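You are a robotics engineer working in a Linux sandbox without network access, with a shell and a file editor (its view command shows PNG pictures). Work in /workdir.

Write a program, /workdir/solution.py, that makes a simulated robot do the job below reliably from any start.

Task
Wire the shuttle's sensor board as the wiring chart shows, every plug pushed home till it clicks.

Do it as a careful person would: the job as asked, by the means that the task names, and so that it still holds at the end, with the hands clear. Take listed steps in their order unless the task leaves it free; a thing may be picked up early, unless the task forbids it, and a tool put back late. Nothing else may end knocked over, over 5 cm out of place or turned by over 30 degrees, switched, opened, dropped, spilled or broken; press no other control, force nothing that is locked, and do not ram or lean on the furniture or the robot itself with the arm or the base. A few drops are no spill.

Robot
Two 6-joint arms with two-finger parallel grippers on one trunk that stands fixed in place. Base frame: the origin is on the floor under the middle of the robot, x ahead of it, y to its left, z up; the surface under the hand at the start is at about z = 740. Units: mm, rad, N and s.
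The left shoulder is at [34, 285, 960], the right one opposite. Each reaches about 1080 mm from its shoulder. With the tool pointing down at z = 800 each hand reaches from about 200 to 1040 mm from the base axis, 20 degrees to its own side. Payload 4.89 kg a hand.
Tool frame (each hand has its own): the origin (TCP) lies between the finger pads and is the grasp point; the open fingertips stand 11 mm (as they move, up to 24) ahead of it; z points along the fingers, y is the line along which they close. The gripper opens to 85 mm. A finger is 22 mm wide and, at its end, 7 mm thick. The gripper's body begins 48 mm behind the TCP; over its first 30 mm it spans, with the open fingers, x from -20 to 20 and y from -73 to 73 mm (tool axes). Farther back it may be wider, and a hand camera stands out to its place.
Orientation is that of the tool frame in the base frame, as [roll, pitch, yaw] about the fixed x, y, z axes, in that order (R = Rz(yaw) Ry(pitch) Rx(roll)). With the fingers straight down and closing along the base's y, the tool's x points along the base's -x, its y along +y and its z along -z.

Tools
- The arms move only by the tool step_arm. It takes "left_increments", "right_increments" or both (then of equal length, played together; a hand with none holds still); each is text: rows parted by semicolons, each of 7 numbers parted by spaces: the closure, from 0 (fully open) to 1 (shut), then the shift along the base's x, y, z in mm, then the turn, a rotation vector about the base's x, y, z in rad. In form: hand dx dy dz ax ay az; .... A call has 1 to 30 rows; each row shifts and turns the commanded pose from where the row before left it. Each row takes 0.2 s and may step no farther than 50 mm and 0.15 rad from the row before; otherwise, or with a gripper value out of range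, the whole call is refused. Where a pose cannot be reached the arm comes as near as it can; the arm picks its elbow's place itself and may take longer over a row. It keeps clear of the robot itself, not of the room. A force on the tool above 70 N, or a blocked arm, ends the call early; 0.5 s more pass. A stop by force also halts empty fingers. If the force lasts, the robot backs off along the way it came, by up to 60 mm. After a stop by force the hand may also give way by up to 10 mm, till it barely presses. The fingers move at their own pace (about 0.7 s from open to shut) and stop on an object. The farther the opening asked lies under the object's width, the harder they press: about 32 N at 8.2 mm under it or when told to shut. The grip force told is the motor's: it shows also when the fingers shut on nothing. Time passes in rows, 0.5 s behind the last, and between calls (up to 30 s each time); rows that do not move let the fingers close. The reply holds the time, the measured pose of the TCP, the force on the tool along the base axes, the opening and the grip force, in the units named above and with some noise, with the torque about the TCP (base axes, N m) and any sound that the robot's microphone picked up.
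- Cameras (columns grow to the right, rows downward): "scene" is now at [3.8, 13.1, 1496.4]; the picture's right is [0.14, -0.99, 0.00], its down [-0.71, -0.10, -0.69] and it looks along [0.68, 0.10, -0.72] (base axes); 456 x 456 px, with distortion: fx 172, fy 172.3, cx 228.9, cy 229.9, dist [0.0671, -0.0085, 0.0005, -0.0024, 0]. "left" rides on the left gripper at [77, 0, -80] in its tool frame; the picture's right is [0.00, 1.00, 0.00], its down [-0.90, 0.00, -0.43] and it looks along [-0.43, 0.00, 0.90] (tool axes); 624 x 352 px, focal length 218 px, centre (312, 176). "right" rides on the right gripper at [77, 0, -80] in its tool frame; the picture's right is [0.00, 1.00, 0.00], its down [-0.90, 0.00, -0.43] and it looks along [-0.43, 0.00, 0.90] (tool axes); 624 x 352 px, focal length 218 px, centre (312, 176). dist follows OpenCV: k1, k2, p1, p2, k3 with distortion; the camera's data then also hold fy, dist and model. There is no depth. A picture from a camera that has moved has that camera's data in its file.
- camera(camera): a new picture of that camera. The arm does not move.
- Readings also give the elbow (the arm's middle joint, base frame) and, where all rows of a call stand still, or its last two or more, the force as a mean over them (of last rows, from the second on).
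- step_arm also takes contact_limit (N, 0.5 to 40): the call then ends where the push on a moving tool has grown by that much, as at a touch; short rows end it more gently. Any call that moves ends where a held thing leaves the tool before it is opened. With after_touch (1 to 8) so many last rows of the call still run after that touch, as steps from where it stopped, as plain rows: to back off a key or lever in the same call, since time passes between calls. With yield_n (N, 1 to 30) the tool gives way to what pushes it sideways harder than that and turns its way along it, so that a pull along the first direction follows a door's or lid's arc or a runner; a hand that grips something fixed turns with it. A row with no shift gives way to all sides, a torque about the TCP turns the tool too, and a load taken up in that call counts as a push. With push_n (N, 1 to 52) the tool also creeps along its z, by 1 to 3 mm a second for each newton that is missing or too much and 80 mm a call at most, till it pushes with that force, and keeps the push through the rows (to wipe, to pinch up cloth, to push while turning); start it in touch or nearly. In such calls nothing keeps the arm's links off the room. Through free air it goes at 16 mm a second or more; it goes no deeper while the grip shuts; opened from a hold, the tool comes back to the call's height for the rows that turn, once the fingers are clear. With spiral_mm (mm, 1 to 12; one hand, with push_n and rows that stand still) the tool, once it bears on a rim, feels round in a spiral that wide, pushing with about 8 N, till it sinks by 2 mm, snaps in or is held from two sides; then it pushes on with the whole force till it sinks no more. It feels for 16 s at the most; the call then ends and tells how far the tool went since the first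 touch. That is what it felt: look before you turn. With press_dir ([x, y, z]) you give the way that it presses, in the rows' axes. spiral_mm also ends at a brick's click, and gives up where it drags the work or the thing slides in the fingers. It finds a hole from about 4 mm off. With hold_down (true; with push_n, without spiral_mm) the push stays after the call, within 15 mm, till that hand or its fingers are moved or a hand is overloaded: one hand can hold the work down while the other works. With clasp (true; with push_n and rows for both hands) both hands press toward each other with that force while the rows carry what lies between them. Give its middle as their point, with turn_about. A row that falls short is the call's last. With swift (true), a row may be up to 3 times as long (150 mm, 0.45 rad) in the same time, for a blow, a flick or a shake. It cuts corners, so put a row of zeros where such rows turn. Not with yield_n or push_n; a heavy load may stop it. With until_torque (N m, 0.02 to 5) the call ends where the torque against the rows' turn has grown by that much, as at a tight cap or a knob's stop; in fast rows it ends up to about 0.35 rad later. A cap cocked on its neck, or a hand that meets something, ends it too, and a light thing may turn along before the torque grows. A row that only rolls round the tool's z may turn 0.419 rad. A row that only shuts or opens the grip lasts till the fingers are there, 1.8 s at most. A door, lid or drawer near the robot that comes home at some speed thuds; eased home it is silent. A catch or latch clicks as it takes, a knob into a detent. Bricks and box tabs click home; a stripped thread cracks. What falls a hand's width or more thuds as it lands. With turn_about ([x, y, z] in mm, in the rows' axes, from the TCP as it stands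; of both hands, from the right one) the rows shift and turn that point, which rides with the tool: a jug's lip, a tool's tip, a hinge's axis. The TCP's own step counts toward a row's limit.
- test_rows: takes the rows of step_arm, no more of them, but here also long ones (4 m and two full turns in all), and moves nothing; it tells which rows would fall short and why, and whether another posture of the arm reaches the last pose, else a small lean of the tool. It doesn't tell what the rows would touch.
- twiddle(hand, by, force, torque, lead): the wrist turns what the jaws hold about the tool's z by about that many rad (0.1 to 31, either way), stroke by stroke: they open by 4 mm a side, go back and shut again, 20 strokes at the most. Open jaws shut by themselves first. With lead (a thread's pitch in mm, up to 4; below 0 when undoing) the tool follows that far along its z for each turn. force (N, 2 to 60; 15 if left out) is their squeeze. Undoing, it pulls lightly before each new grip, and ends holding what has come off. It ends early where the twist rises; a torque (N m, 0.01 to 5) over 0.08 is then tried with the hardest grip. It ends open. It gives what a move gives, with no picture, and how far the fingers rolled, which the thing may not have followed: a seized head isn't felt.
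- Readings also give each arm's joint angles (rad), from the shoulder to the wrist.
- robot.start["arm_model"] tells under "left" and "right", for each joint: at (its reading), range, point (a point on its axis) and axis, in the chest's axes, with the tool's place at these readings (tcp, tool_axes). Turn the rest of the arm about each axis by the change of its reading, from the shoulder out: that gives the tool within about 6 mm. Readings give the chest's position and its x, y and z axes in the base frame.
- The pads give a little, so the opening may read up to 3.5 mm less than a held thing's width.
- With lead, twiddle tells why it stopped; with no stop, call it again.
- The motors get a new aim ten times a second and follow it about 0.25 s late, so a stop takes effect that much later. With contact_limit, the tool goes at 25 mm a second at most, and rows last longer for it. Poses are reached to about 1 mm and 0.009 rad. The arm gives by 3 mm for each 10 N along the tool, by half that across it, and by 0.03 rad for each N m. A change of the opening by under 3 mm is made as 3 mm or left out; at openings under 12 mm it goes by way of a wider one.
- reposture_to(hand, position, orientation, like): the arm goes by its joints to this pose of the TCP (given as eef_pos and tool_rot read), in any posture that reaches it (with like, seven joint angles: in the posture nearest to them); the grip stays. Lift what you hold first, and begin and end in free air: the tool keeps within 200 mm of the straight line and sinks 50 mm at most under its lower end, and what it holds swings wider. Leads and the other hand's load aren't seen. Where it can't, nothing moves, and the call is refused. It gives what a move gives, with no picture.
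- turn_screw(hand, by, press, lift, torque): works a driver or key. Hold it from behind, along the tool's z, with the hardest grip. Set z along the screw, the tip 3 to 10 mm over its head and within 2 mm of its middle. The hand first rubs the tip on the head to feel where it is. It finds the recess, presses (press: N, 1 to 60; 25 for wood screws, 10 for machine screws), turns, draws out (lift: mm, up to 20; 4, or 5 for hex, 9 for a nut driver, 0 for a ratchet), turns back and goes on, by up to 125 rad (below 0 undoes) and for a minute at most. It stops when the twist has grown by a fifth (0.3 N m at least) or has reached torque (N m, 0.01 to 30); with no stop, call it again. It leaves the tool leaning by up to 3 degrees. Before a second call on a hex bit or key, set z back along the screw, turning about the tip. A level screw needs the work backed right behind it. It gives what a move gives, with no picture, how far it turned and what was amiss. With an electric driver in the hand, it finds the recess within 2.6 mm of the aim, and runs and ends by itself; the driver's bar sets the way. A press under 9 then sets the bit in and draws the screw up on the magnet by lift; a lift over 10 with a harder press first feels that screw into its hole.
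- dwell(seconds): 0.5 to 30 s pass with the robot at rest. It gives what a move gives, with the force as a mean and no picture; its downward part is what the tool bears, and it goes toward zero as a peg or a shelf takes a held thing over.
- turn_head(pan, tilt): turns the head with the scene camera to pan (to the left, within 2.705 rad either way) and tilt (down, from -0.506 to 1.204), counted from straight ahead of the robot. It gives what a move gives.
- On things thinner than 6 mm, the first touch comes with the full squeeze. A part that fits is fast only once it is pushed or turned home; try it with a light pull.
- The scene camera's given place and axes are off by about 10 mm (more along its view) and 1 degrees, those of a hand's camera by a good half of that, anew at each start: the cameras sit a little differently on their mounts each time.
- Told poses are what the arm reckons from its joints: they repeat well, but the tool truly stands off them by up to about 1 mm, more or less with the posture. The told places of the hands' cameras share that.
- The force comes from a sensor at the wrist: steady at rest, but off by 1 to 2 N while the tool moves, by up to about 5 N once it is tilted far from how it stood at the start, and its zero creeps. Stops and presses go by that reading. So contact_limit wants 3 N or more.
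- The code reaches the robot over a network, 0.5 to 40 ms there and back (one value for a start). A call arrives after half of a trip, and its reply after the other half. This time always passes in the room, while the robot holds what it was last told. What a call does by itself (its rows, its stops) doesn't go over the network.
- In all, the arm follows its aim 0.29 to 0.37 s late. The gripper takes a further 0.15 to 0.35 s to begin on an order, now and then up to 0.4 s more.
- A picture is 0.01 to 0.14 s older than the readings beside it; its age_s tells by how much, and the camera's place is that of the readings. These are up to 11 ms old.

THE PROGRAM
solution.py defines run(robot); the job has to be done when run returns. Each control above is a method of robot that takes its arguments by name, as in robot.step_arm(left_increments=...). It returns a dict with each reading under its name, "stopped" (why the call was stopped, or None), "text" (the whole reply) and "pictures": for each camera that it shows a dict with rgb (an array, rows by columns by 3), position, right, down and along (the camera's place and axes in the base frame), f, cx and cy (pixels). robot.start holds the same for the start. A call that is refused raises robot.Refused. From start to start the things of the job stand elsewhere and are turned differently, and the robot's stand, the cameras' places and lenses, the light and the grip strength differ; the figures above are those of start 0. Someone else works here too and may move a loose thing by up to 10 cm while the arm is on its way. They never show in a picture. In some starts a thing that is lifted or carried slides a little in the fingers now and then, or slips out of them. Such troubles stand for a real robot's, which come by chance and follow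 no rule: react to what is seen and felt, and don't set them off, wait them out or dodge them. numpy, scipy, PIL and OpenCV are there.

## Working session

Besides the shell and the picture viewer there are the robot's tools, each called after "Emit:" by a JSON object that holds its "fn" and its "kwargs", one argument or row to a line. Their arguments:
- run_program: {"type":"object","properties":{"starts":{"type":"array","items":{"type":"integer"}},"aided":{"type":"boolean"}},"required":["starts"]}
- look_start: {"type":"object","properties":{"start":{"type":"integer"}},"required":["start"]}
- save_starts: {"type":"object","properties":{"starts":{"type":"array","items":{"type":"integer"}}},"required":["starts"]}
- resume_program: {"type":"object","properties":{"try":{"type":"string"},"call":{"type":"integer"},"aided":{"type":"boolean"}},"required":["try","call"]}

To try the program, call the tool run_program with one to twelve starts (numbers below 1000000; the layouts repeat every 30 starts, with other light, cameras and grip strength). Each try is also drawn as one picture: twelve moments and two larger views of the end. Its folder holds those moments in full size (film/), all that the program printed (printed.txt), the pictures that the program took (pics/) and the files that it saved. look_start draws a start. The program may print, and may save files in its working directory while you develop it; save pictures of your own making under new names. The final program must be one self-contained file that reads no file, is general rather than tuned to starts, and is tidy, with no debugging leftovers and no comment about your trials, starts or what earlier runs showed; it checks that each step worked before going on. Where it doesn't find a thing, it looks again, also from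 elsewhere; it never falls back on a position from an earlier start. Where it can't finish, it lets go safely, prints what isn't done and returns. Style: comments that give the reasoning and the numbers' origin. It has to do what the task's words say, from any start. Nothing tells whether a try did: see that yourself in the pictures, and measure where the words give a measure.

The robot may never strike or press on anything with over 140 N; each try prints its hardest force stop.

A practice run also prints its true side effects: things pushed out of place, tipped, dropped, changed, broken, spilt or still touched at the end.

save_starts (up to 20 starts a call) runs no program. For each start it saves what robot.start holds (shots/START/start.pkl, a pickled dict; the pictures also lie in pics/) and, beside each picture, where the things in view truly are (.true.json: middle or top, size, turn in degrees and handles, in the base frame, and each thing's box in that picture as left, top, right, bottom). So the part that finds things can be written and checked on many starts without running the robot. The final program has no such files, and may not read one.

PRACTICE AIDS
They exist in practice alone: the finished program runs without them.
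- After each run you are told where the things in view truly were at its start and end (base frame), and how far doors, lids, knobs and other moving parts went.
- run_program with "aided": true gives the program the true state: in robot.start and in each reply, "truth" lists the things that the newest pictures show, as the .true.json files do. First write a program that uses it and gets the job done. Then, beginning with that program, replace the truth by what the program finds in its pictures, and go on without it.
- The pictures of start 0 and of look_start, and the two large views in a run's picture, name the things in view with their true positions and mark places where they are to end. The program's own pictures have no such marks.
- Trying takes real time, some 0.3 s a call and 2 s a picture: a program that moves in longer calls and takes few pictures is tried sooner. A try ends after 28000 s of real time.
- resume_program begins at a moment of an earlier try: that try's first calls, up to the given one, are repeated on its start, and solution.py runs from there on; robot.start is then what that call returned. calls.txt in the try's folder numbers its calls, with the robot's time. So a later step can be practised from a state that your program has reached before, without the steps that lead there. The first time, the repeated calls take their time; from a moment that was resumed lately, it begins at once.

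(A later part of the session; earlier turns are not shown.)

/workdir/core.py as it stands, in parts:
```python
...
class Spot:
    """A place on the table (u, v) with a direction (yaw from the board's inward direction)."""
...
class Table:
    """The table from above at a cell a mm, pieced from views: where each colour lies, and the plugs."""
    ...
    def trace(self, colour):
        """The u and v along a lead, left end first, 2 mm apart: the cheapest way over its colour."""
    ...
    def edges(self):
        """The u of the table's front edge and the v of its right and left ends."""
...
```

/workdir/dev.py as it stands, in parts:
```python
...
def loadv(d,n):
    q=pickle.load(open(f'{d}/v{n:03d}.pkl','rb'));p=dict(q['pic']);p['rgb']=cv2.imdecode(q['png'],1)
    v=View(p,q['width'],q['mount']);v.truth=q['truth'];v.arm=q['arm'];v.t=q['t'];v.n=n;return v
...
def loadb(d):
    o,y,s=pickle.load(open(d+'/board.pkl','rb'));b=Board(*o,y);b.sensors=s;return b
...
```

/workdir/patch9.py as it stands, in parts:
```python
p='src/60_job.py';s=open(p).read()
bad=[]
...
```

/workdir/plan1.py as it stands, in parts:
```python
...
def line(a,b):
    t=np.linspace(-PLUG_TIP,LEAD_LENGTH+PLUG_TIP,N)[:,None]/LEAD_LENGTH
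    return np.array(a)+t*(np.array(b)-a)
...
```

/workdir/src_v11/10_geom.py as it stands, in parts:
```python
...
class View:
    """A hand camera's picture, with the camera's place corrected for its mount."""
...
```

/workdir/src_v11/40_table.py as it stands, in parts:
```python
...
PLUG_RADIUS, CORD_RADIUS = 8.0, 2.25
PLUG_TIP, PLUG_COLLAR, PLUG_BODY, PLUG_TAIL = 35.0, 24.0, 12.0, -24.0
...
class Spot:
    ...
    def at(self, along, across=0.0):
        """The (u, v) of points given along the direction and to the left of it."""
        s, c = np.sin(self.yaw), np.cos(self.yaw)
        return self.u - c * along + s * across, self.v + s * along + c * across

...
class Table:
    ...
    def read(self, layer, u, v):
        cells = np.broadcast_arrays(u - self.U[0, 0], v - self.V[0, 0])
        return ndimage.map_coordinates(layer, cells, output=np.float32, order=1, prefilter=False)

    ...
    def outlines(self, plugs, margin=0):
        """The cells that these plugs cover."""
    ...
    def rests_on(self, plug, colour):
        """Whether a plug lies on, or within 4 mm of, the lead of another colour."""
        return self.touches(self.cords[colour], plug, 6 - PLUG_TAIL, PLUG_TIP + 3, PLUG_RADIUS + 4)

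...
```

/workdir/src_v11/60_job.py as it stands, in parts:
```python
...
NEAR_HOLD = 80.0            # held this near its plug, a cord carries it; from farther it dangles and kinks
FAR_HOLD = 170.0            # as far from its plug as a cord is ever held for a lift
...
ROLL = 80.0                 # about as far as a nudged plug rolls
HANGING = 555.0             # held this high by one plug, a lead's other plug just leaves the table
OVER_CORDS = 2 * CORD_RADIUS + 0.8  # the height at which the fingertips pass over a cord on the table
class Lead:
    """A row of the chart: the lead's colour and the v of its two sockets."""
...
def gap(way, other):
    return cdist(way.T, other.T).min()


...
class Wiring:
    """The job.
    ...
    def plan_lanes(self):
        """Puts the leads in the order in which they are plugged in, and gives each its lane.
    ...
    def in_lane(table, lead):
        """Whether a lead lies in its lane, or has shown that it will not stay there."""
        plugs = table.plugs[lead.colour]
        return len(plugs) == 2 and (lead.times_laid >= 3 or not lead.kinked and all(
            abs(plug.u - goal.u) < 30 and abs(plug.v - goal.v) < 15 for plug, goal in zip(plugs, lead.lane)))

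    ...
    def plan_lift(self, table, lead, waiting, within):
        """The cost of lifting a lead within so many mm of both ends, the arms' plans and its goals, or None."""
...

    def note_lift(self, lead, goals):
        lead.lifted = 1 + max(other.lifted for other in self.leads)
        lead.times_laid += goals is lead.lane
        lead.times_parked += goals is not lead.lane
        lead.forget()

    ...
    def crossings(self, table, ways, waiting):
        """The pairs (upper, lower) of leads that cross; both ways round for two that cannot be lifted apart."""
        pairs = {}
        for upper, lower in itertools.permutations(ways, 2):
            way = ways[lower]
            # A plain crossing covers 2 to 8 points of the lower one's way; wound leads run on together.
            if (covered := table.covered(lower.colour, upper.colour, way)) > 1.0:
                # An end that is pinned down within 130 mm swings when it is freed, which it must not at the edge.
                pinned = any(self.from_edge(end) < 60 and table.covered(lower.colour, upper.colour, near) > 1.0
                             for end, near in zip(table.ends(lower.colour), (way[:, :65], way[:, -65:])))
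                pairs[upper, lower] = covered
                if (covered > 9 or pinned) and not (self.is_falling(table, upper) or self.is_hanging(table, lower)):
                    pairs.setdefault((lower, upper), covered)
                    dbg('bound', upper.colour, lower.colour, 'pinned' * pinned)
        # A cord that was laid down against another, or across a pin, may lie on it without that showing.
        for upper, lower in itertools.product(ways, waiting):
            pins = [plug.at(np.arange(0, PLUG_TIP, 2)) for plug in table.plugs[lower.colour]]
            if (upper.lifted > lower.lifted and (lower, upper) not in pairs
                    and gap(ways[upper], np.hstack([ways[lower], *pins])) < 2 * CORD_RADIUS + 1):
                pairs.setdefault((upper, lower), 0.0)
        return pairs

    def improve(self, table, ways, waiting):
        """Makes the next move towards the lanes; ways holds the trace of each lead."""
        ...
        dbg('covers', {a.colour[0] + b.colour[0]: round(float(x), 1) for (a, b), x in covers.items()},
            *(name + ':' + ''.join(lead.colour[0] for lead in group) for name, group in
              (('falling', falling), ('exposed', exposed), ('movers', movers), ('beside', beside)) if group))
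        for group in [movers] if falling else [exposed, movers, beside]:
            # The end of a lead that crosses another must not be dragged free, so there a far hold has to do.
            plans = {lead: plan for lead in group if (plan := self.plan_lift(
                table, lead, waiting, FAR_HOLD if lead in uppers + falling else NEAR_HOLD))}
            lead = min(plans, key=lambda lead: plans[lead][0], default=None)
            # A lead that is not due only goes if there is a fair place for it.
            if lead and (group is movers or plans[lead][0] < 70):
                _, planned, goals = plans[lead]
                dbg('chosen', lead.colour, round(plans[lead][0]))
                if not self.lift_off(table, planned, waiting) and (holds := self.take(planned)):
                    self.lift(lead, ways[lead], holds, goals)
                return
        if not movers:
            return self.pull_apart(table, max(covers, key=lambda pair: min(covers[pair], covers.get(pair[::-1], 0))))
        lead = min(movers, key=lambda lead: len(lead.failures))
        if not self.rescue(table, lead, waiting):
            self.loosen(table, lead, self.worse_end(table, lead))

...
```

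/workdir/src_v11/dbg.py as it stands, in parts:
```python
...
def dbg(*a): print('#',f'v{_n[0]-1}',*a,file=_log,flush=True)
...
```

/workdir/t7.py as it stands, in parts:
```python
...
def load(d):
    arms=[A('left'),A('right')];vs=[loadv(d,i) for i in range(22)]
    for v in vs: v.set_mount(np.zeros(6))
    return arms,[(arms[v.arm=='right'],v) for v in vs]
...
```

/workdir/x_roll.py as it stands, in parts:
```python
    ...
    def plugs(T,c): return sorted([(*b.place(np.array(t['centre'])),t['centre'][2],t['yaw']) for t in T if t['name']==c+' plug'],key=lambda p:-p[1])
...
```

View /workdir/view/b.png

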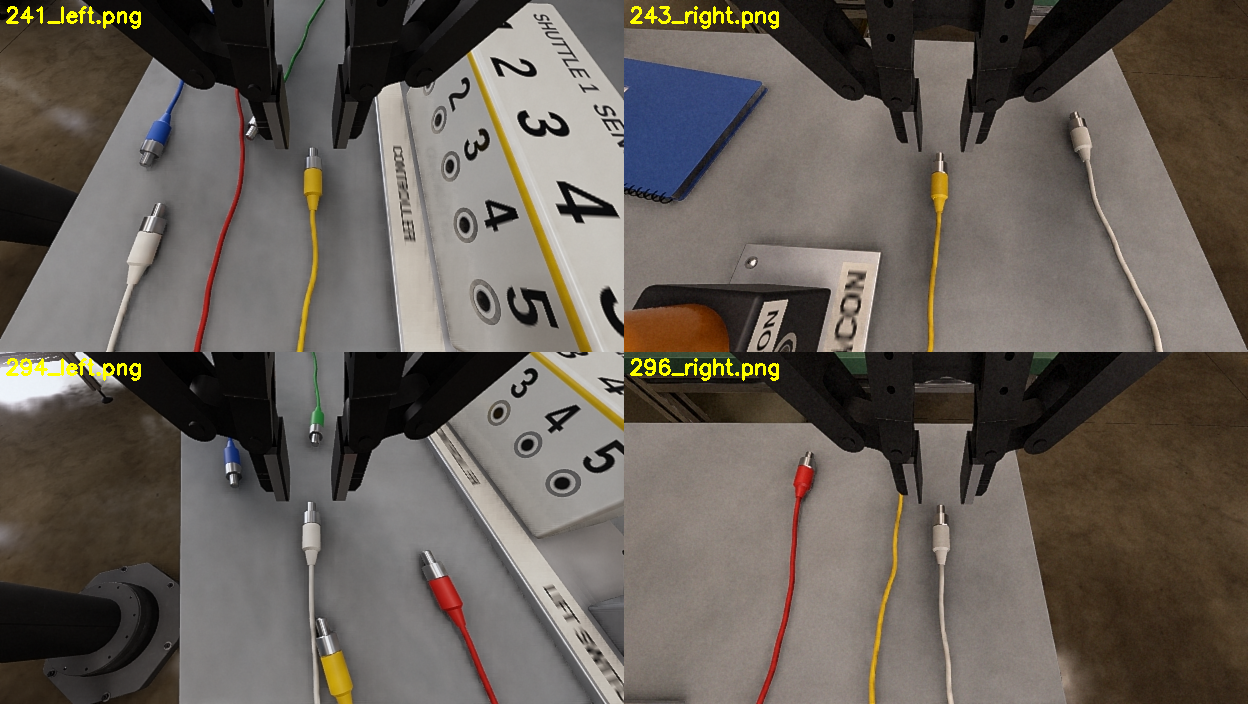

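View /workdir/view/c.png

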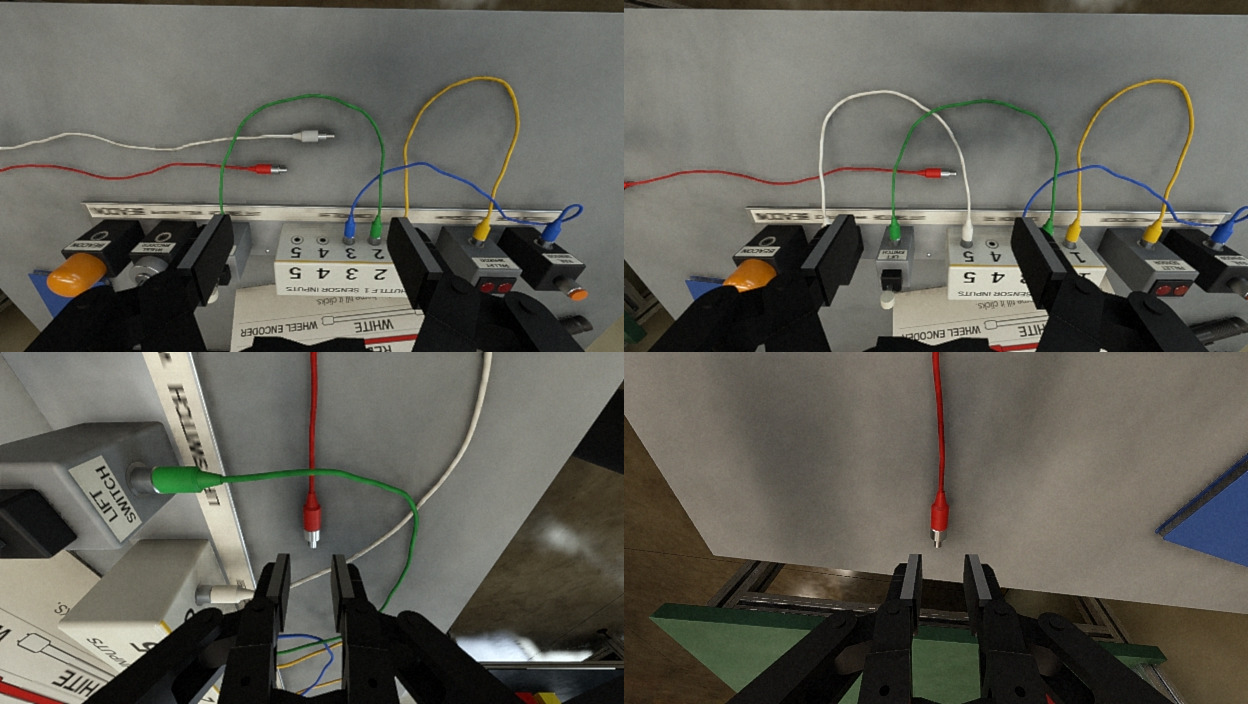

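```bash
cd /workdir && for d in runs/040_start* runs/041_start*; do echo -n "${d#*_start}: "; grep -E "^# .* chosen" $d/log.txt | awk '{printf "%s%s ", substr($4,1,1), $5}'; echo; done; cat sim1.py; sed -n 1,220p src/40_table.py | grep -n -E "def |self\.[a-zA-Z]+ *(,|=)" 
```

```text
606: r43 w60 w-10 y33 r-30 b12 g-30 b-30 y-30 
614: b49 r40 w-30 y-30 y10 b0 g-10 y60 b-30 
616: b73 y11 g70 r-30 g-30 w-30 y-30 b-30 
617: b86 g14 w-30 r-30 y-10 b129 g-30 b-30 
618: g40 g60 w41 y56 r-30 y-30 w-30 
619: y75 y34 b76 w165 w112 r-10 g60 b-10 y41 w-30 y-30 
621: w-30 r11 g24 b40 y46 r10 r-30 y36 g-30 b10 y-30 b-30 
622: b54 w122 g17 y3 r-30 g40 w-10 w10 w-30 r-30 y63 b-30 y-30 
623: w30 b39 y40 r-30 w-30 y-30 b43 g-30 b-30 
625: r11 b20 w-30 g3 y83 r-30 y-30 b43 g-30 b-30 
626: r13 b21 w60 b67 w-30 g-10 r30 b56 y43 w34 r-30 b13 w-30 y6 y0 b-30 y-30 
627: b61 w-30 y8 r-30 g10 g-30 y83 b-30 y-30 
605: b25 r14 y61 r-30 b34 w-30 y5 g-30 b-30 y-30 
608: b60 g61 y67 r-10 g-30 w-30 y-30 b-30 g10 w50 g-30 w-30 
610: r20 w40 g29 w40 g-30 y23 r-30 y-30 b-30 
611: y38 b44 b22 r58 r61 y-30 w-30 b-30 r-30 b-30 g34 r5 w-30 g-30 
636: r40 w6 b41 g21 r11 y87 r-30 y-30 g39 w-30 b-30 g-30 
648: g40 g40 y66 y41 w60 r-10 y-30 b-30 g50 g-30 
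649: y-10 b41 b19 b23 g66 b-30 y-10 r60 g10 g-30 w45 r-30 w-30 
651: w-30 r31 b24 g29 y3 r-30 b15 g-30 y1 b-30 y-30 
653: b39 w69 g20 y40 r-30 r63 y56 r-30 b-30 y44 w-30 g-30 y-30 
656: r12 b51 r40 y156 y-30 w-30 b45 g-30 b-30 
678: g40 g18 w83 r-30 g-30 b-30 w-30 y10 
708: g40 b80 g25 w30 r23 w-30 b94 b40 r127 y28 y27 y27 y27 y27 y27 y27 r-30 g-30 b-30 y41 w-30 y-30 
# closed loop of the lay-out on painted tables
import sys,time,os
os.environ['OPENBLAS_NUM_THREADS']='1'
from dev import *
import core
out=[]
core.dbg=lambda *a:out.append(a);core.dbg_table=lambda t:None
Spot.__repr__=lambda s:f'{s.u:.0f},{s.v:.0f}'
R=pickle.load(open('traces.pkl','rb'));first={}
for run in R[::-1]:
    if run: first.setdefault(int(run[0]['d'].split('start')[1])%30,run[0])
rng=np.random.default_rng(0)
class Rb: start=pickle.load(open('shots/0/start.pkl','rb'))
def paint(J,W,order):
    T=Table.__new__(Table);b=J.board
    T.plate=(T.U<PLATE_EDGE+4)&(T.V<b.sensors[0]+68)&(T.V>b.sensors[-1]-68);T.seen=np.ones(T.U.shape,bool)
    T.plugs={};lab=np.zeros(T.U.shape,np.uint8)
    for c in order:
        w=W[c];mk=lambda p,q:Spot(*p,np.arctan2(p[1]-q[1],q[0]-p[0]),1.0)
        T.plugs[c]=[mk(w[0],w[8]),mk(w[-1],w[-9])]
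        cv2.polylines(lab,[np.c_[w[:,1]+800,w[:,0]+130].round().astype(np.int32)],False,COLOURS.index(c)+1,4)
        for p in T.plugs[c]: cv2.line(lab,*[(int(p.at(a)[1]+800),int(p.at(a)[0]+130)) for a in (-6,4)],COLOURS.index(c)+1,15)
    T.shares={c:cv2.GaussianBlur((lab==k+1).astype(np.float32),(0,0),1) for k,c in enumerate(COLOURS)};T.cords={c:x>.33 for c,x in T.shares.items()}
    return T
import plan1
for kv in sys.argv[1:]:
    if '=' in kv: setattr(core,kv.split('=')[0],eval(kv.split('=')[1]))
tot=[]
for k in [int(x) for x in sys.argv[1:] if x.isdigit()]:
    rng=np.random.default_rng(k);risk=[0]
    a=first[k];J=Wiring(Rb);J.board=b=loadb(a['d']);J.edges=a['edges']
    J.leads=[Lead(c,p,b.sensors[i]) for p,(c,i) in zip(b.ports,[("yellow", 1), ("green", 2), ("blue", 0), ("red", 4), ("white", 3)])]
    W={c:np.array([np.interp(np.linspace(0,1,200),np.linspace(0,1,w.shape[1]),x) for x in w]).T for c,w in a['ways'].items()}
    t=np.linspace(0,1,200);order=list(W)
    wave={c:np.clip(w[:,0]-np.polyval(np.polyfit(t,w[:,0],2),t),-14,14)*np.minimum(1,np.minimum(t,1-t)*10) for c,w in W.items()}
    n=[0];cur={}
    def whole():
        n[0]+=1
        if n[0]==1: return Table(b,[loadv(a['d'],j) for j in range(a['views'][0],a['views'][1]+1)],J.edges)
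        return paint(J,W,order)
    for _ in range(3):
        for (u,l),x in a['cov'].items():
            if x>1 and x>a['cov'][l,u] and order.index(u)<order.index(l): order.remove(u);order.append(u)
    def take(plans,firm=False):
        cur.update(plans)
        for l,h in plans.values(): l.kinked|=not h.on_plug
        return {x:h for x,(l,h) in plans.items()}
    def lay(c,p,q):
        W[c]=np.array(p)+t[:,None]*(np.array(q)-p);W[c][:,0]+=wave[c]*rng.choice([-1,1])+np.interp(t,[0,1],rng.normal(0,4,2));order.remove(c);order.append(c)
    def carry(h,g,l,sway=0,stretch=0):
        ls=[cur[x][0] for x in h];G=list(g.values());out.append(('S',)) if stretch else 0
        if len(ls)==2 and ls[0] is ls[1]:
            cs=list(W);P=np.array([plan1.course(W[c].T,[(*W[c][0],1.57),(*W[c][-1],-1.57)]) for c in cs]+[plan1.line((G[0].u,G[0].v),(G[1].u,G[1].v))]);c=ls[0].colour
            x=plan1.movecost(plan1.model(P,J.edges[0]),cs.index(c),len(cs),[i for i in range(len(cs)) if cs[i]!=c]);risk[0]+=x
            out.append(('next',c,'lane' if abs(G[0].u-ls[0].lane[0].u)+abs(G[0].v-ls[0].lane[0].v)<1 else G,''))
            d=np.array([G[0].u-G[1].u,G[0].v-G[1].v]);m=np.array([G[0].u+G[1].u,G[0].v+G[1].v])/2;d*=257/np.linalg.norm(d);return lay(ls[0].colour,m+d,m-d)
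        for x,ld in zip(h,ls):
            w=W[ld.colour];s=h[x].spot;left=np.hypot(*(w[0]-[s.u,s.v]))<np.hypot(*(w[-1]-[s.u,s.v]));e,o=(w[0],w[-1]) if left else (w[-1],w[0])
            e=e+[g[x].u-s.u,g[x].v-s.v];o=e+(o-e)*515/np.linalg.norm(o-e);lay(ld.colour,*((e,o) if left else (o,e)))
    def sweep(s):
        out.append(('SWEEP',));c=min(W,key=lambda c:np.hypot(*(W[c]-[s.u,s.v]).T).min());p,q=W[c][0].copy(),W[c][-1].copy();(p if abs(p[1]-s.v)<abs(q[1]-s.v) else q)[0]=80;lay(c,p,q)
    def toe(lead,holds,near,within=0):
        other,=(x for x in J.arms if x not in holds);T=paint(J,W,order)
        for p in T.plugs[lead.colour]:
            if len(holds)==1 and p.distance(near)<130 and (h:=J.plug_hold(T,lead,p,[other])): holds.update(take({other:(lead,h)}))
        return T
    J.take_other_end=toe;core.let_go=lambda h:out.append(('LETGO',));J.hoist=lambda *a:out.append(('HOIST',))
    J.take,J.carry,J.sweep,J.whole_table=take,carry,sweep,whole;J.arm_for=lambda *p:max(J.arms,key=lambda arm: min(map(arm.reaches, p)))
    out.clear();t0=time.time();J.lay_out();s=''
    for o in out:
        if o[0]=='next': s+=f' {o[1][0]}'+('' if o[2]=='lane' else f'({o[2][0].u:.0f},{o[2][1].u:.0f}|{o[2][0].v:.0f})')+o[3][:1].upper()
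        elif o[0] not in('lanes','covers','chosen'): s+=' '+o[0][:6].upper()
    print(k,'y0',round(b.origin[1]),n[0]-1,'steps',f'{(time.time()-t0)/n[0]:.1f}s',round(risk[0]*100,1),s,flush=True);tot.append((risk[0]*100,n[0]-1))
print('MEAN',np.mean(tot,0),np.median(tot,0))
18:def chroma(rgb):
23:def colour_shares(rgb):
35:def plug_outline(a):
44:    def __init__(self, u, v, yaw, score=0.0):
45:        self.u, self.v, self.yaw, self.score = u, v, wrap(yaw), score
47:    def at(self, along, across=0.0):
52:    def turned(self, by):
53:        return Spot(self.u, self.v, self.yaw + by)
55:    def distance(self, other):
64:    def __init__(self, board, views, edges=None):
66:        self.plate = ((self.U < PLATE_EDGE + 4) & (self.V < board.sensors[0] + PLATE_OVERHANG)
71:        self.shares = {colour: np.zeros(self.U.shape, np.float32) for colour in COLOURS}
72:        self.bare = np.zeros(self.U.shape, bool)
74:        grid = board.point(self.U, self.V, TABLE_Z + PLUG_RADIUS)
88:        self.seen = np.isfinite(nearest)
89:        self.plugs, self.cords = {}, {}
100:    def classify(rgb, ground):
121:    def read(self, layer, u, v):
125:    def find_plugs(self, colour):
136:        def mismatch(x):
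140:        def refine(start):
146:        def cord_behind(spot):
163:            whole = self.read(self.seen, *spot.at(np.array([PLUG_TAIL, 0, PLUG_COLLAR]))).all()
168:    def outlines(self, plugs, margin=0):
178:    def other_plugs(self, plug):
181:    def other_cords(self, colour):
184:    def touches(self, layer, spot, back, ahead, half_width):
188:    def rests_on(self, plug, colour):
192:    def cord_spots(self, colour):
204:    def comes_off_plate(self, colour, spot):
208:        return (abs(u[k] - PLATE_EDGE - 6) < 1 and self.read(self.plate, u - 5, v)[k] > 0
212:    def free_end(self, colour, start):
220:    def ends(self, colour):
```

```bash
cd /workdir && sed -n 150,219p src/40_table.py; sed -n 242,260p src/40_table.py; grep -n -E "^PLUG|^CORD|^LEAD|^PIN" src/*.py
```

```text
        blobs, found = cv2.blur(share, (13, 13)), []
        for _ in range(5):
            cell = np.unravel_index(blobs.argmax(), blobs.shape)
            if blobs[cell] < 0.4:
                break
            blob = Spot(self.U[cell], self.V[cell], 0.0)
            blobs[np.hypot(self.U - blob.u, self.V - blob.v) < 22] = 0
            rough = min((np.r_[Spot(blob.u, blob.v, yaw).at(along), yaw]
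                         for yaw in np.arange(-np.pi, np.pi, 0.2) for along in (-10, -3, 4)), key=mismatch)
            found.append(max((refine(rough), refine(rough + [0, 0, np.pi])),
                             key=lambda spot: spot.score + 0.3 * cord_behind(spot)))
        plugs = []
        for spot in sorted(found, key=lambda spot: -spot.score):
            whole = self.read(self.seen, *spot.at(np.array([PLUG_TAIL, 0, PLUG_COLLAR]))).all()
            if spot.score > 0.75 and whole and all(spot.distance(plug) > 25 for plug in plugs):
                plugs.append(spot)
        return sorted(plugs[:2], key=lambda spot: -spot.v)

    def outlines(self, plugs, margin=0):
        """The cells that these plugs cover."""
        mask = np.zeros(self.U.shape, np.uint8)
        a = np.array([PLUG_TAIL, -PLUG_BODY, PLUG_COLLAR, PLUG_TIP + margin])
        b = np.array([CORD_RADIUS, PLUG_RADIUS, PLUG_RADIUS, 4.0]) + margin
        for plug in plugs:
            u, v = plug.at(np.r_[a, a[::-1]], np.r_[b, -b[::-1]])
            cv2.fillConvexPoly(mask, np.c_[v - self.V[0, 0], u - self.U[0, 0]].round().astype(np.int32), 1)
        return mask > 0

    def other_plugs(self, plug):
        return self.outlines([other for plugs in self.plugs.values() for other in plugs if other is not plug])

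    def other_cords(self, colour):
        return np.any([self.cords[other] for other in COLOURS if other != colour], axis=0)

    def touches(self, layer, spot, back, ahead, half_width):
        """Whether more than a few stray cells of layer lie in a rectangle round the spot."""
        return self.read(layer, *spot.at(*np.mgrid[-back:ahead + 1, -half_width:half_width + 1])).sum() > 6

    def rests_on(self, plug, colour):
        """Whether a plug lies on, or within 4 mm of, the lead of another colour."""
        return self.touches(self.cords[colour], plug, 6 - PLUG_TAIL, PLUG_TIP + 3, PLUG_RADIUS + 4)

    def cord_spots(self, colour):
        """Spots along the middle of a lead's cord, about 5 mm apart; each may point either way."""
        share = cv2.GaussianBlur(self.shares[colour], (0, 0), 2.0)
        slope = cv2.Sobel(share, -1, 0, 1) + 1j * cv2.Sobel(share, -1, 1, 0)
        # A cord's two edges slope opposite ways, so they add up when their angle is doubled.
        across = ndimage.gaussian_filter(slope ** 2, 5)
        straight = np.abs(across) > 0.8 * ndimage.gaussian_filter(np.abs(slope) ** 2, 5)
        middle = (share > 0.25) & (share > 0.93 * ndimage.maximum_filter(share, 5))
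        cells = np.argwhere(middle & straight & self.cords[colour] & ~self.outlines(self.plugs[colour], 14))
        _, picks = np.unique(cells // 6, axis=0, return_index=True)
        return [Spot(self.U[i, j], self.V[i, j], np.pi / 2 - np.angle(across[i, j]) / 2) for i, j in cells[picks]]

    def comes_off_plate(self, colour, spot):
        """Whether a cord runs from this spot onto the base plate within 35 mm, and no plug shows there."""
        u, v = spot.at(np.arange(-35, 36))
        k = np.abs(u - PLATE_EDGE - 6).argmin()
        return (abs(u[k] - PLATE_EDGE - 6) < 1 and self.read(self.plate, u - 5, v)[k] > 0
                and self.touches(self.cords[colour], Spot(u[k], v[k], spot.yaw), 4, 4, 7)
                and all(plug.distance(spot) > 150 for plug in self.plugs[colour]))

    def free_end(self, colour, start):
        """The end of a lead away from a spot on it: its plug, or where its cord is last seen."""
        if plugs := [plug for plug in self.plugs[colour] if plug.distance(start) > 30]:
            return plugs[0]
        u, v = self.U[self.cords[colour]], self.V[self.cords[colour]]
        far = np.hypot(u - start.u, v - start.v).argmax()
        return Spot(u[far], v[far], np.arctan2(v[far] - start.v, start.u - u[far]))

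        u, v = (ndimage.gaussian_filter1d(grid[::2, ::2].flat[way], 2, mode="nearest") for grid in (self.U, self.V))
        length = np.r_[0, np.cumsum(np.hypot(np.diff(u), np.diff(v)))]
        return np.array([np.interp(np.arange(0, length[-1] + 1, 2), length, x) for x in (u, v)])

    def covered(self, colour, other, way):
        """On how many points of a lead's way the other colour shows instead of its own."""
        return np.clip(self.read(self.shares[other] * self.cords[other], *way)
                       - self.read(self.shares[colour], *way), 0, 1).sum()

    def edges(self):
        """The u of the table's front edge and the v of its right and left ends."""
        rows = self.bare[:, np.abs(self.V[0]) < 400].mean(1) > 0.3
        columns = self.bare[(self.U[:, 0] > 80) & (self.U[:, 0] < 240)].mean(0) > 0.4
        runs, _ = ndimage.label(ndimage.binary_closing(columns, iterations=25))
        along = self.V[0, runs == np.bincount(runs[columns]).argmax()]
        return self.U[rows, 0].max(), along.min(), along.max()
src/40_table.py:10:PLUG_RADIUS, CORD_RADIUS = 8.0, 2.25
src/40_table.py:11:PLUG_TIP, PLUG_COLLAR, PLUG_BODY, PLUG_TAIL = 35.0, 24.0, 12.0, -24.0
src/40_table.py:12:LEAD_LENGTH = 515.0         # between the two bodies, as a lead lies after a pull
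```

```bash
cd /workdir && python - <<'EOF'
def edit(p,*pairs):
    s=open(p).read()
    for a,b in pairs:
        assert s.count(a)==1,(s.count(a),a)
        s=s.replace(a,b)
    open(p,'w').write(s)
edit('src/40_table.py',("""    def other_plugs(self, plug):
""",'''    def with_lead(self, colour, plugs):
        """The table as it would be with a lead laid straight between these two plugs."""
        cells = self.outlines(plugs).astype(np.uint8)
        cv2.line(cells, *((round(plug.v - self.V[0, 0]), round(plug.u - self.U[0, 0])) for plug in plugs), 1, 5)
        table = copy.copy(self)
        table.plugs, table.cords = {**self.plugs, colour: plugs}, {**self.cords, colour: cells > 0}
        return table

    def other_plugs(self, plug):
"""[:0]
'''.replace('"""[:0]\n','')))
edit('src/60_job.py',("""        # A cord that was laid down against another, or across a pin, may lie on it without that showing.
""","""        # A lead that was laid down against another, or across a pin, may lie on it without that showing.
"""),("""                    and gap(ways[upper], np.hstack([ways[lower], *pins])) < 2 * CORD_RADIUS + 1):
""","""                    and (gap(ways[upper], np.hstack([ways[lower], *pins])) < 2 * CORD_RADIUS + 1
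                         or any(table.rests_on(plug, lower.colour) for plug in table.plugs[upper.colour]))):
"""),("""    def note_lift(self, lead, goals):
""",'''    def make_room(self, table, lead, plan, others, waiting):
        """The lead to lift and its plan: another one, if its lift and then this one's cost less than this one's now."""
        options = [(plan[0] - 10, lead, plan)]
        for other in others:
            if (other is not lead and other.times_parked < 3
                    and (first := self.plan_lift(table, other, waiting, NEAR_HOLD))
                    and (then := self.plan_lift(table.with_lead(other.colour, first[2]), lead, waiting, FAR_HOLD))):
                # One that already lies in its lane would have to come back to it.
                options.append((max(first[0], 0) + then[0] + 30 * (other not in waiting), other, first))
        return min(options, key=lambda option: option[0])[1:]

    def note_lift(self, lead, goals):
'''),("""            # A lead that is not due only goes if there is a fair place for it.
            if lead and (group is movers or plans[lead][0] < 70):
                _, planned, goals = plans[lead]
                dbg('chosen', lead.colour, round(plans[lead][0]))
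""","""            # A lead that is not due only goes if there is a fair place for it.
            if lead and (group is movers or plans[lead][0] < FAIR_COST):
                plan = plans[lead]
                if plan[0] > FAIR_COST + 20 and not falling:
                    dbg('poor', lead.colour, round(plan[0]))
                    lead, plan = self.make_room(table, lead, plan, free, waiting)
                _, planned, goals = plan
                dbg('chosen', lead.colour, round(plan[0]))
"""),("""HANGING = 555.0 ""","""FAIR_COST = 70.0            # of a lift; a place right against another lead costs 150, a free one 0
HANGING = 555.0 """))
EOF
sed -n 176,190p src/40_table.py; ./build.sh src/dbg.py; cat dev.py; grep -E "^# .*(chosen|map)" runs/040_start619/log.txt | cut -c1-60 | head -14; ./sim.sh; cat /tmp/s1.txt /tmp/s2.txt | grep POOR
```

```text
        return mask > 0

    def with_lead(self, colour, plugs):
        """The table as it would be with a lead laid straight between these two plugs."""
        cells = self.outlines(plugs).astype(np.uint8)
        cv2.line(cells, *((round(plug.v - self.V[0, 0]), round(plug.u - self.U[0, 0])) for plug in plugs), 1, 5)
        table = copy.copy(self)
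        table.plugs, table.cords = {**self.plugs, colour: plugs}, {**self.cords, colour: cells > 0}
        return table

    def other_plugs(self, plug):
        return self.outlines([other for plugs in self.plugs.values() for other in plugs if other is not plug])

    def other_cords(self, colour):
        return np.any([self.cords[other] for other in COLOURS if other != colour], axis=0)
from core import *
import pickle,glob,json
np.set_printoptions(precision=3,suppress=True,linewidth=200)
def rundir(s,run=None):
    return sorted(glob.glob(f'runs/{run or "*"}_start{s}'))[-1]
def loadv(d,n):
    q=pickle.load(open(f'{d}/v{n:03d}.pkl','rb'));p=dict(q['pic']);p['rgb']=cv2.imdecode(q['png'],1)
    v=View(p,q['width'],q['mount']);v.truth=q['truth'];v.arm=q['arm'];v.t=q['t'];v.n=n;return v
def save(rgb,name='a'): cv2.imwrite(f'view/{name}.png',np.ascontiguousarray(rgb[...,::-1]))
def tile(ims,cols):
    ims=list(ims)
    while len(ims)%cols: ims.append(ims[0]*0)
    return np.vstack([np.hstack(ims[i:i+cols]) for i in range(0,len(ims),cols)])
def loadb(d):
    o,y,s=pickle.load(open(d+'/board.pkl','rb'));b=Board(*o,y);b.sensors=s;return b
def loadall(d):
    return [loadv(d,i) for i in range(len(glob.glob(d+'/v*.pkl')))]
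STARTS=(0,1,5,11,19,22,12,24)
def truth_plugs(truth,b):
    leads={t['name'].split()[0]:np.array(t['corners']) for t in truth if 'lead' in t['name']}
    o=[]
    for t in truth:
        if 'plug' not in t['name']: continue
        c=np.array(t['centre']);k=t['name'].split()[0]
        if k not in leads: continue
        e=leads[k];dd=c-e[np.linalg.norm(e-c,axis=1).argmin()];dd/=np.linalg.norm(dd)
        o.append((k,Spot(*b.place(c-5*dd),np.arctan2(dd[1],dd[0])-b.yaw),c[2]))
    return o
PAL=dict(red=(255,40,40),yellow=(255,220,0),green=(0,200,0),blue=(60,90,255),white=(255,255,255))
def draw(T):
    im=np.zeros(T.U.shape+(3,),np.float32)+40*T.seen[...,None]+30*T.bare[...,None]
    for k,s in T.shares.items(): im+=s[...,None]*np.array(PAL[k])*.75
    im=np.clip(im,0,255).astype(np.uint8)
    for k,ps in T.plugs.items():
        for p in ps:
            P=lambda a:(int(round(p.at(a)[1]-T.V[0,0])),int(round(p.at(a)[0]-T.U[0,0])))
            cv2.line(im,P(0),P(35),(255,0,255),1);cv2.circle(im,P(0),2,(0,0,0),-1)
    return np.ascontiguousarray(im[:,::-1])
# v26 map 0 {'r': [(240,241,1.58), (204,-265,-1.19)], 'y': [
# v26 chosen yellow 75
# v32 map 1 {'r': [(248,244,1.51), (207,-272,-1.38)], 'y': [
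# v32 chosen yellow 34
# v38 map 2 {'r': [(248,244,1.51), (207,-272,-1.38)], 'y': [
# v43 map 3 {'r': [(199,243,1.38), (204,-271,-1.36)], 'y': [
# v43 chosen blue 76
# v49 map 4 {'r': [(187,241,1.33), (204,-271,-1.36)], 'y': [
# v57 map 5 {'r': [(187,241,1.33), (204,-271,-1.36)], 'y': [
# v63 map 6 {'r': [(187,241,1.33), (204,-271,-1.36)], 'y': [
# v63 chosen white 165
# v69 map 7 {'r': [(187,241,1.33), (204,-271,-1.36)], 'y': [
# v69 chosen white 112
# v75 map 8 {'r': [(187,241,1.33), (205,-271,-1.36)], 'y': [
steps 10.0333 max 14 risk 15.1367 n 30
1 y0 41 14 steps 0.7s 13.0  b(147,129|-155) LOOSEN SWEEP w(207,207|585) LOOSEN POOR r(141,141|585) POOR S y(195,195|-75) g(75,75|485) r b(141,141|545) w y(201,201|565) g b y
6 y0 40 13 steps 0.8s 26.1  r(189,189|584) w(81,141|460) b(147,129|-156) LOOSEN SWEEP y(201,201|-36) POOR w(99,123|583) POOR g(237,237|564) r y b(195,183|-136) w b g
10 y0 41 13 steps 0.8s 22.1  LIFT O SECURE LETGO r(198,183|468) LIFT O SECURE b(231,225|323) POOR S r(189,189|583) w g(117,141|562) y(75,75|503) r b(189,195|563) g y(135,141|583) b y
19 y0 139 13 steps 0.8s 18.9  LIFT O SECURE LETGO POOR LIFT O SECURE LETGO r(111,135|540) LOOSEN SWEEP BOUND LOOSEN SWEEP POOR b(189,195|561) g(198,175|-163) y(147,117|-80) S g r b y w
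26 y0 90 11 steps 0.9s 30.0  BOUND r(195,195|562) POOR y(76,81|-221) g(81,75|502) POOR S y(129,105|581) r b(195,195|582) g w y(117,141|561) b y
27 y0 -11 13 steps 1.0s 20.7  BOUND b(201,165|560) BOUND PULL A POOR b(165,183|-160) y(75,81|481) POOR r(207,207|561) POOR w(208,225|-98) r S b(195,195|581) S w g y(129,141|581) b y
28 y0 -10 12 steps 0.9s 21.6  r(93,117|582) g(225,165|-161) POOR y(87,75|-77) POOR r(81,75|583) y(129,111|563) r b(201,201|563) g w y(129,141|583) b y
```

```bash
cd /workdir && cat /tmp/s1.txt /tmp/s2.txt > /tmp/r90.txt && python - <<'EOF'
def edit(p,*pairs):
    s=open(p).read()
    for a,b in pairs:
        assert s.count(a)==1,(s.count(a),a)
        s=s.replace(a,b)
    open(p,'w').write(s)
edit('src/60_job.py',("plan[0] > FAIR_COST + 20","plan[0] > POOR_COST"),
("FAIR_COST = 70.0            # of a lift; a place right against another lead costs 150, a free one 0\n","FAIR_COST, POOR_COST = 70.0, 120.0  # of a lift; a free place costs 0, one right against another lead 150\n"))
EOF
./build.sh src/dbg.py; nproc; cat > t12.py <<'EOF'
# replays the decision at real maps with costly lifts
import re,sys
from dev import *
import core
out=[]
core.dbg=lambda *a:out.append(a)
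Spot.__repr__=lambda s:f'({s.u:.0f},{s.v:.0f})'
class Rb: start=pickle.load(open('shots/0/start.pkl','rb'))
for d in sorted(glob.glob('runs/03[6]_start*')+glob.glob('runs/04[01]_start*')):
    lifted={};n=0;edges=None
    for l in open(d+'/log.txt'):
        m=re.match(r'# v(\d+) chosen (\w+) (-?\d+)',l)
        if m0:=re.match(r'# v(\d+) map 0',l): v0=int(m0[1])
        if not m: continue
        v,c,cost=int(m[1]),m[2],int(m[3])
        if cost>90:
            J=Wiring(Rb);J.board=b=loadb(d)
            J.edges=Table(b,[loadv(d,j) for j in range(v0-3,v0+1)]).edges()
            J.leads=[Lead(c,p,b.sensors[i]) for p,(c,i) in zip(b.ports,[("yellow", 1), ("green", 2), ("blue", 0), ("red", 4), ("white", 3)])]
            J.plan_lanes()
            for L in J.leads: L.lifted=lifted.get(L.colour,0)
            T=Table(b,[loadv(d,j) for j in range(v-3,v+1)],J.edges)
            ways={L:T.trace(L.colour) for L in J.leads if T.cords[L.colour].any()};waiting=[L for L in reversed(ways) if not J.in_lane(T,L)]
            J.take=lambda *a,**k:None;J.loosen=lambda *a:out.append(('loosen',));J.pull_apart=lambda *a:out.append(('PA',));J.rescue=lambda *a:False
            core.POOR_COST=90;out.clear();J.improve(T,ways,waiting)
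            print(d[5:],v,c,cost,[o for o in out if o[0] not in('covers','lanes')],flush=True)
        n+=1;lifted[c]=n
EOF
(python t12.py > /tmp/t12.txt 2>&1 &) ; ./sim.sh; cat /tmp/s1.txt /tmp/s2.txt > /tmp/r120.txt; cat /tmp/t12.txt; paste <(awk '{print $1,$4,$7}' /tmp/r90.txt) <(awk '{print $4,$7}' /tmp/r120.txt) | awk '$2!=$4||$3!=$5'
```

```text
2
steps 9.9 max 14 risk 15.1833 n 30
040_start617 62 blue 129 [('chosen', 'blue', 39)]
040_start619 63 white 165 [('poor', 'yellow', 189), ('chosen', 'red', 10)]
040_start619 69 white 112 [('poor', 'yellow', 102), ('chosen', 'red', 10)]
040_start622 40 white 122 [('poor', 'white', 124), ('chosen', 'white', 124)]
041_start656 51 yellow 156 [('poor', 'yellow', 156), ('chosen', 'red', 69)]
041_start708 67 blue 94 [('chosen', 'blue', 31)]
041_start708 79 red 127 [('bound', 'yellow', 'green', ''), ('poor', 'red', 127), ('chosen', 'red', 127)]
6 13 26.1	12 26.0
MEAN ] ]	[12.314 
28 12 21.6	9 23.1
MEAN [15.255 	[15.255 
```

```bash
cd /workdir && grep -n "class View" -A22 src/10_geom.py | head -40; cat > t13.py <<'EOF'
import re,sys,json
from dev import *
import core
out=[]
core.dbg=lambda *a:out.append(a)
Spot.__repr__=lambda s:f'({s.u:.0f},{s.v:.0f})'
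class Rb: start=pickle.load(open('shots/0/start.pkl','rb'))
d='runs/042_start923';b=loadb('runs/041_start653')
m0=pickle.load(open('runs/041_start653/v000.pkl','rb'))['mount']
def view(n):
    f,=glob.glob(f'{d}/pics/{n:03d}_*.json');p={k:np.array(x) if isinstance(x,list) else x for k,x in json.load(open(f)).items()};p['rgb']=cv2.imread(f[:-5]+'.png')[...,::-1].copy()
    return View(p,85.0,m0*0)
edges=Table(b,[view(n) for n in (88,91,94,96)]).edges()
for ns,lifted,parked in (((203,206,209,211),dict(blue=3,white=2),dict(blue=2,white=1)),((230,232,235,237),dict(blue=3,white=2,yellow=4),dict(blue=2,white=1,yellow=1)),((256,258,262,264),dict(blue=3,white=2,yellow=5),dict(blue=2,white=1,yellow=2)),((284,286,289,291),dict(blue=3,white=2,yellow=5,red=6),dict(blue=2,white=1,yellow=2))):
    J=Wiring(Rb);J.board=b;J.edges=edges
    J.leads=[Lead(c,p,b.sensors[i]) for p,(c,i) in zip(b.ports,[("yellow", 1), ("green", 2), ("blue", 0), ("red", 4), ("white", 3)])]
    J.plan_lanes()
    for L in J.leads: L.lifted=lifted.get(L.colour,0);L.times_parked=parked.get(L.colour,0)
    T=Table(b,[view(n) for n in ns],J.edges)
    ways={L:T.trace(L.colour) for L in J.leads if T.cords[L.colour].any()};waiting=[L for L in reversed(ways) if not J.in_lane(T,L)]
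    J.take=lambda p,**k:{a:h for a,(l,h) in p.items()};J.lift=lambda l,w,h,g:out.append(g);J.loosen=lambda *a:out.append(('loosen',));J.pull_apart=lambda *a:out.append(('PA',));J.rescue=lambda *a:False
    out.clear();J.improve(T,ways,waiting);print(ns[0],{c[0]:p for c,p in T.plugs.items()},[w.colour[0] for w in waiting],out)
EOF
python t13.py
```

```text
57:class View:
58-    """A hand camera's picture, with the camera's place corrected for its mount."""
59-
60-    def __init__(self, picture, opening, mount):
61-        self.rgb = np.ascontiguousarray(picture["rgb"])
62-        self.f = picture["f"]
63-        # The told centre counts from the picture's corner, arrays count from the first pixel's middle.
64-        self.centre = np.array([picture["cx"], picture["cy"]]) - 0.5
65-        self.told_origin = np.array(picture["position"], float)
66-        self.told_axes = Rotation.from_matrix(
67-            np.array([picture["right"], picture["down"], picture["along"]]).T).as_matrix()
68-        s, c = np.sin(CAMERA_LEAN), np.cos(CAMERA_LEAN)
69-        self.tool = self.told_axes @ np.array([[0, 1, 0], [-c, 0, -s], [-s, 0, c]])
70-        self.tcp = self.told_origin - self.tool @ CAMERA_AT
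71-        self.opening = opening
72-        self.set_mount(mount)
73-
74-    def set_mount(self, mount):
75-        """mount: the camera's true shift (mm) and turn (rad), in its own axes."""
76-        self.origin = self.told_origin + self.told_axes @ mount[:3]
77-        self.axes = self.told_axes @ turn(mount[3:])
78-
79-    def project(self, points):
203 {'r': [(204,258), (161,-258)], 'y': [(88,-40), (92,-549)], 'g': [(100,594), (149,80)], 'b': [(253,565), (251,44)], 'w': [(218,-62), (221,-572)]} ['r', 'w', 'g', 'b', 'y'] [('covers', {}, 'movers:y'), ('poor', 'yellow', 204), ('chosen', 'red', 20), [(141,-110), (135,-625)]]
230 {'r': [(204,258), (160,-257)], 'y': [(95,-1), (81,-512)], 'g': [(101,594), (150,80)], 'b': [(254,565), (251,45)], 'w': [(219,-62), (221,-571)]} ['r', 'w', 'g', 'b', 'y'] [('covers', {}, 'movers:y'), ('chosen', 'yellow', 118), [(195,-150), (177,-665)]]
256 {'r': [(204,258), (161,-258)], 'y': [(196,-162), (175,-667)], 'g': [(101,594), (149,80)], 'b': [(254,566), (251,44)], 'w': [(188,-64), (216,-573)]} ['r', 'w', 'g', 'b', 'y'] [('covers', {}, 'movers:r', 'beside:gw'), ('chosen', 'red', -30), [(100,-130), (70,-645)]]
284 {'r': [(101,-135), (75,-642)], 'y': [(196,-162), (175,-668)], 'g': [(101,594), (149,80)], 'b': [(254,566), (251,45)], 'w': [(187,-64), (216,-573)]} ['w', 'g', 'b', 'y'] [('covers', {}, 'movers:w', 'beside:y'), ('chosen', 'white', -30), [(154,-60), (124,-575)]]
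```

```bash
cd /workdir && cat >> t13.py <<'EOF'
    L={l.colour:l for l in J.leads};p=T.plugs['yellow'][0]
    print('gap',gap(np.array(p.at(np.arange(-12,36,2))),ways[L['white']]),[T.read(T.cords['white'],*p.at(*np.mgrid[-30:39,-w:w+1])).sum() for w in (12,13,14,16)])
EOF
python t13.py | grep gap
```

```text
gap 132.5771031070181 [np.float32(0.0), np.float32(0.0), np.float32(0.0), np.float32(0.0)]
gap 133.24226361055915 [np.float32(0.0), np.float32(0.0), np.float32(0.0), np.float32(0.0)]
gap 8.29286764802164 [np.float32(1.5794268), np.float32(11.126669), np.float32(25.155708), np.float32(52.517006)]
gap 8.195198944787155 [np.float32(2.1933534), np.float32(12.306654), np.float32(25.91964), np.float32(55.615902)]
```

```bash
cd /workdir && python - <<'EOF'
def edit(p,*pairs):
    s=open(p).read()
    for a,b in pairs:
        assert s.count(a)==1,(s.count(a),a)
        s=s.replace(a,b)
    open(p,'w').write(s)
edit('src/60_job.py',("""        # A lead that was laid down against another, or across a pin, may lie on it without that showing.
        for upper, lower in itertools.product(ways, waiting):
            pins = [plug.at(np.arange(0, PLUG_TIP, 2)) for plug in table.plugs[lower.colour]]
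            if (upper.lifted > lower.lifted and (lower, upper) not in pairs
                    and (gap(ways[upper], np.hstack([ways[lower], *pins])) < 2 * CORD_RADIUS + 1
                         or any(table.rests_on(plug, lower.colour) for plug in table.plugs[upper.colour]))):
""","""        # A lead that was laid down against another, or across a pin, may lie on it without that showing.
        pins = {lead: [np.array(plug.at(np.arange(0, PLUG_TIP, 2))) for plug in table.plugs[lead.colour]]
                for lead in ways}
        for upper, lower in itertools.product(ways, waiting):
            if (upper.lifted > lower.lifted and (lower, upper) not in pairs
                    and (gap(ways[upper], np.hstack([ways[lower], *pins[lower]])) < 2 * CORD_RADIUS + 1
                         or any(gap(pin, ways[lower]) < PLUG_RADIUS + CORD_RADIUS + 1 for pin in pins[upper]))):
"""),("70.0, 120.0 ","70.0, 100.0 "))
EOF
./build.sh src/dbg.py; python t13.py | grep -v ^gap | sed 's/{.r.:[^}]*}//'; ./sim.sh; cat /tmp/s1.txt /tmp/s2.txt | grep -v MEAN | awk '$4>11'
```

```text
203  ['r', 'w', 'g', 'b', 'y'] [('covers', {}, 'movers:y'), ('poor', 'yellow', 204), ('chosen', 'red', 20), [(141,-110), (135,-625)]]
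230  ['r', 'w', 'g', 'b', 'y'] [('covers', {}, 'movers:y'), ('poor', 'yellow', 118), ('chosen', 'red', 16), [(159,-131), (129,-645)]]
256  ['r', 'w', 'g', 'b', 'y'] [('covers', {'yw': 0.0}, 'movers:y'), ('poor', 'yellow', 140), ('chosen', 'green', 3), [(81,590), (75,75)]]
284  ['w', 'g', 'b', 'y'] [('covers', {'yw': 0.0}, 'movers:y'), ('chosen', 'yellow', 40), [(159,588), (201,75)]]
steps 9.86667 max 14 risk 14.8967 n 30
1 y0 41 14 steps 0.7s 13.0  b(147,129|-155) LOOSEN SWEEP w(207,207|585) LOOSEN POOR r(141,141|585) S y(195,195|-75) g(75,75|485) r b(141,141|545) w y(201,201|565) g b y
6 y0 40 13 steps 0.9s 26.1  r(189,189|584) w(81,141|460) b(147,129|-156) LOOSEN SWEEP y(201,201|-36) POOR w(99,123|583) POOR g(237,237|564) r y b(195,183|-136) w b g
14 y0 40 13 steps 0.7s 14.1  b(93,105|483) r w b(93,129|582) r(171,189|583) r LOOSEN r(213,213|480) b S y S r LOOSEN SWEEP g
19 y0 139 13 steps 0.8s 18.9  LIFT O SECURE LETGO LIFT O SECURE LETGO r(111,135|540) LOOSEN SWEEP BOUND LOOSEN SWEEP POOR b(189,195|561) g(198,175|-163) y(147,117|-80) S g r b y w
22 y0 141 12 steps 0.6s 14.1  b(183,165|550) LOOSEN SWEEP BOUND PULL A w(75,75|470) g(147,135|-90) y(123,117|550) r g w y(225,213|570) b y
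28 y0 -10 12 steps 0.7s 21.6  r(93,117|582) g(225,165|-161) y(87,75|-77) POOR r(81,75|583) y(129,111|563) r b(201,201|563) g w y(129,141|583) b y
```

```bash
cd /workdir && python final.py && grep -c dbg solution.py; rm -rf src_v12; cp -r src src_v12; cp solution.py final_v12.py; grep -n -E "FAIR_COST|POOR_COST" solution.py; sed -n '/def improve/,/def lay_out/p' solution.py
```

```text
unused def run
1795 lines
0
863:FAIR_COST, POOR_COST = 70.0, 100.0  # of a lift; a free place costs 0, one right against another lead 150
1679:            if lead and (group is movers or plans[lead][0] < FAIR_COST):
1681:                if plan[0] > POOR_COST and not falling:
    def improve(self, table, ways, waiting):
        """Makes the next move towards the lanes; ways holds the trace of each lead."""
        # Whatever lies on a hanging lead may be all that keeps it from falling, so that stays till it is held.
        if any(self.rescue(table, lead, waiting) for lead in ways if self.is_hanging(table, lead)):
            return
        covers = self.crossings(table, ways, waiting)
        uppers = [upper for upper, _ in covers]
        free = [lead for lead in ways if all(lead is not lower for _, lower in covers)]
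        falling = [lead for lead in free if self.is_falling(table, lead)]
        due = uppers or (self.blockers(table, waiting[0]) + self.neighbours(table, waiting[0], waiting)
                         + [lead for lead in waiting if not self.blockers(table, lead)])
        movers = falling or [lead for lead in free if lead in due]
        exposed = [lead for lead in free if self.is_exposed(table, lead, ways)]
        # A lead that has to be dragged or pushed would set those beside it rolling, so they go first.
        beside = [lead for lead in free if lead not in movers and lead.times_parked < 3
                  and any(gap(ways[lead], ways[mover]) < 30 for mover in movers)]
        for group in [movers] if falling else [exposed, movers, beside]:
            # The end of a lead that crosses another must not be dragged free, so there a far hold has to do.
            plans = {lead: plan for lead in group if (plan := self.plan_lift(
                table, lead, waiting, FAR_HOLD if lead in uppers + falling else NEAR_HOLD))}
            lead = min(plans, key=lambda lead: plans[lead][0], default=None)
            # A lead that is not due only goes if there is a fair place for it.
            if lead and (group is movers or plans[lead][0] < FAIR_COST):
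                plan = plans[lead]
                if plan[0] > POOR_COST and not falling:
                    lead, plan = self.make_room(table, lead, plan, free, waiting)
                _, planned, goals = plan
                if not self.lift_off(table, planned, waiting) and (holds := self.take(planned)):
                    self.lift(lead, ways[lead], holds, goals)
                return
        if not movers:
            return self.pull_apart(table, max(covers, key=lambda pair: min(covers[pair], covers.get(pair[::-1], 0))))
        lead = min(movers, key=lambda lead: len(lead.failures))
        if not self.rescue(table, lead, waiting):
            self.loosen(table, lead, self.worse_end(table, lead))

    def lay_out(self):
```

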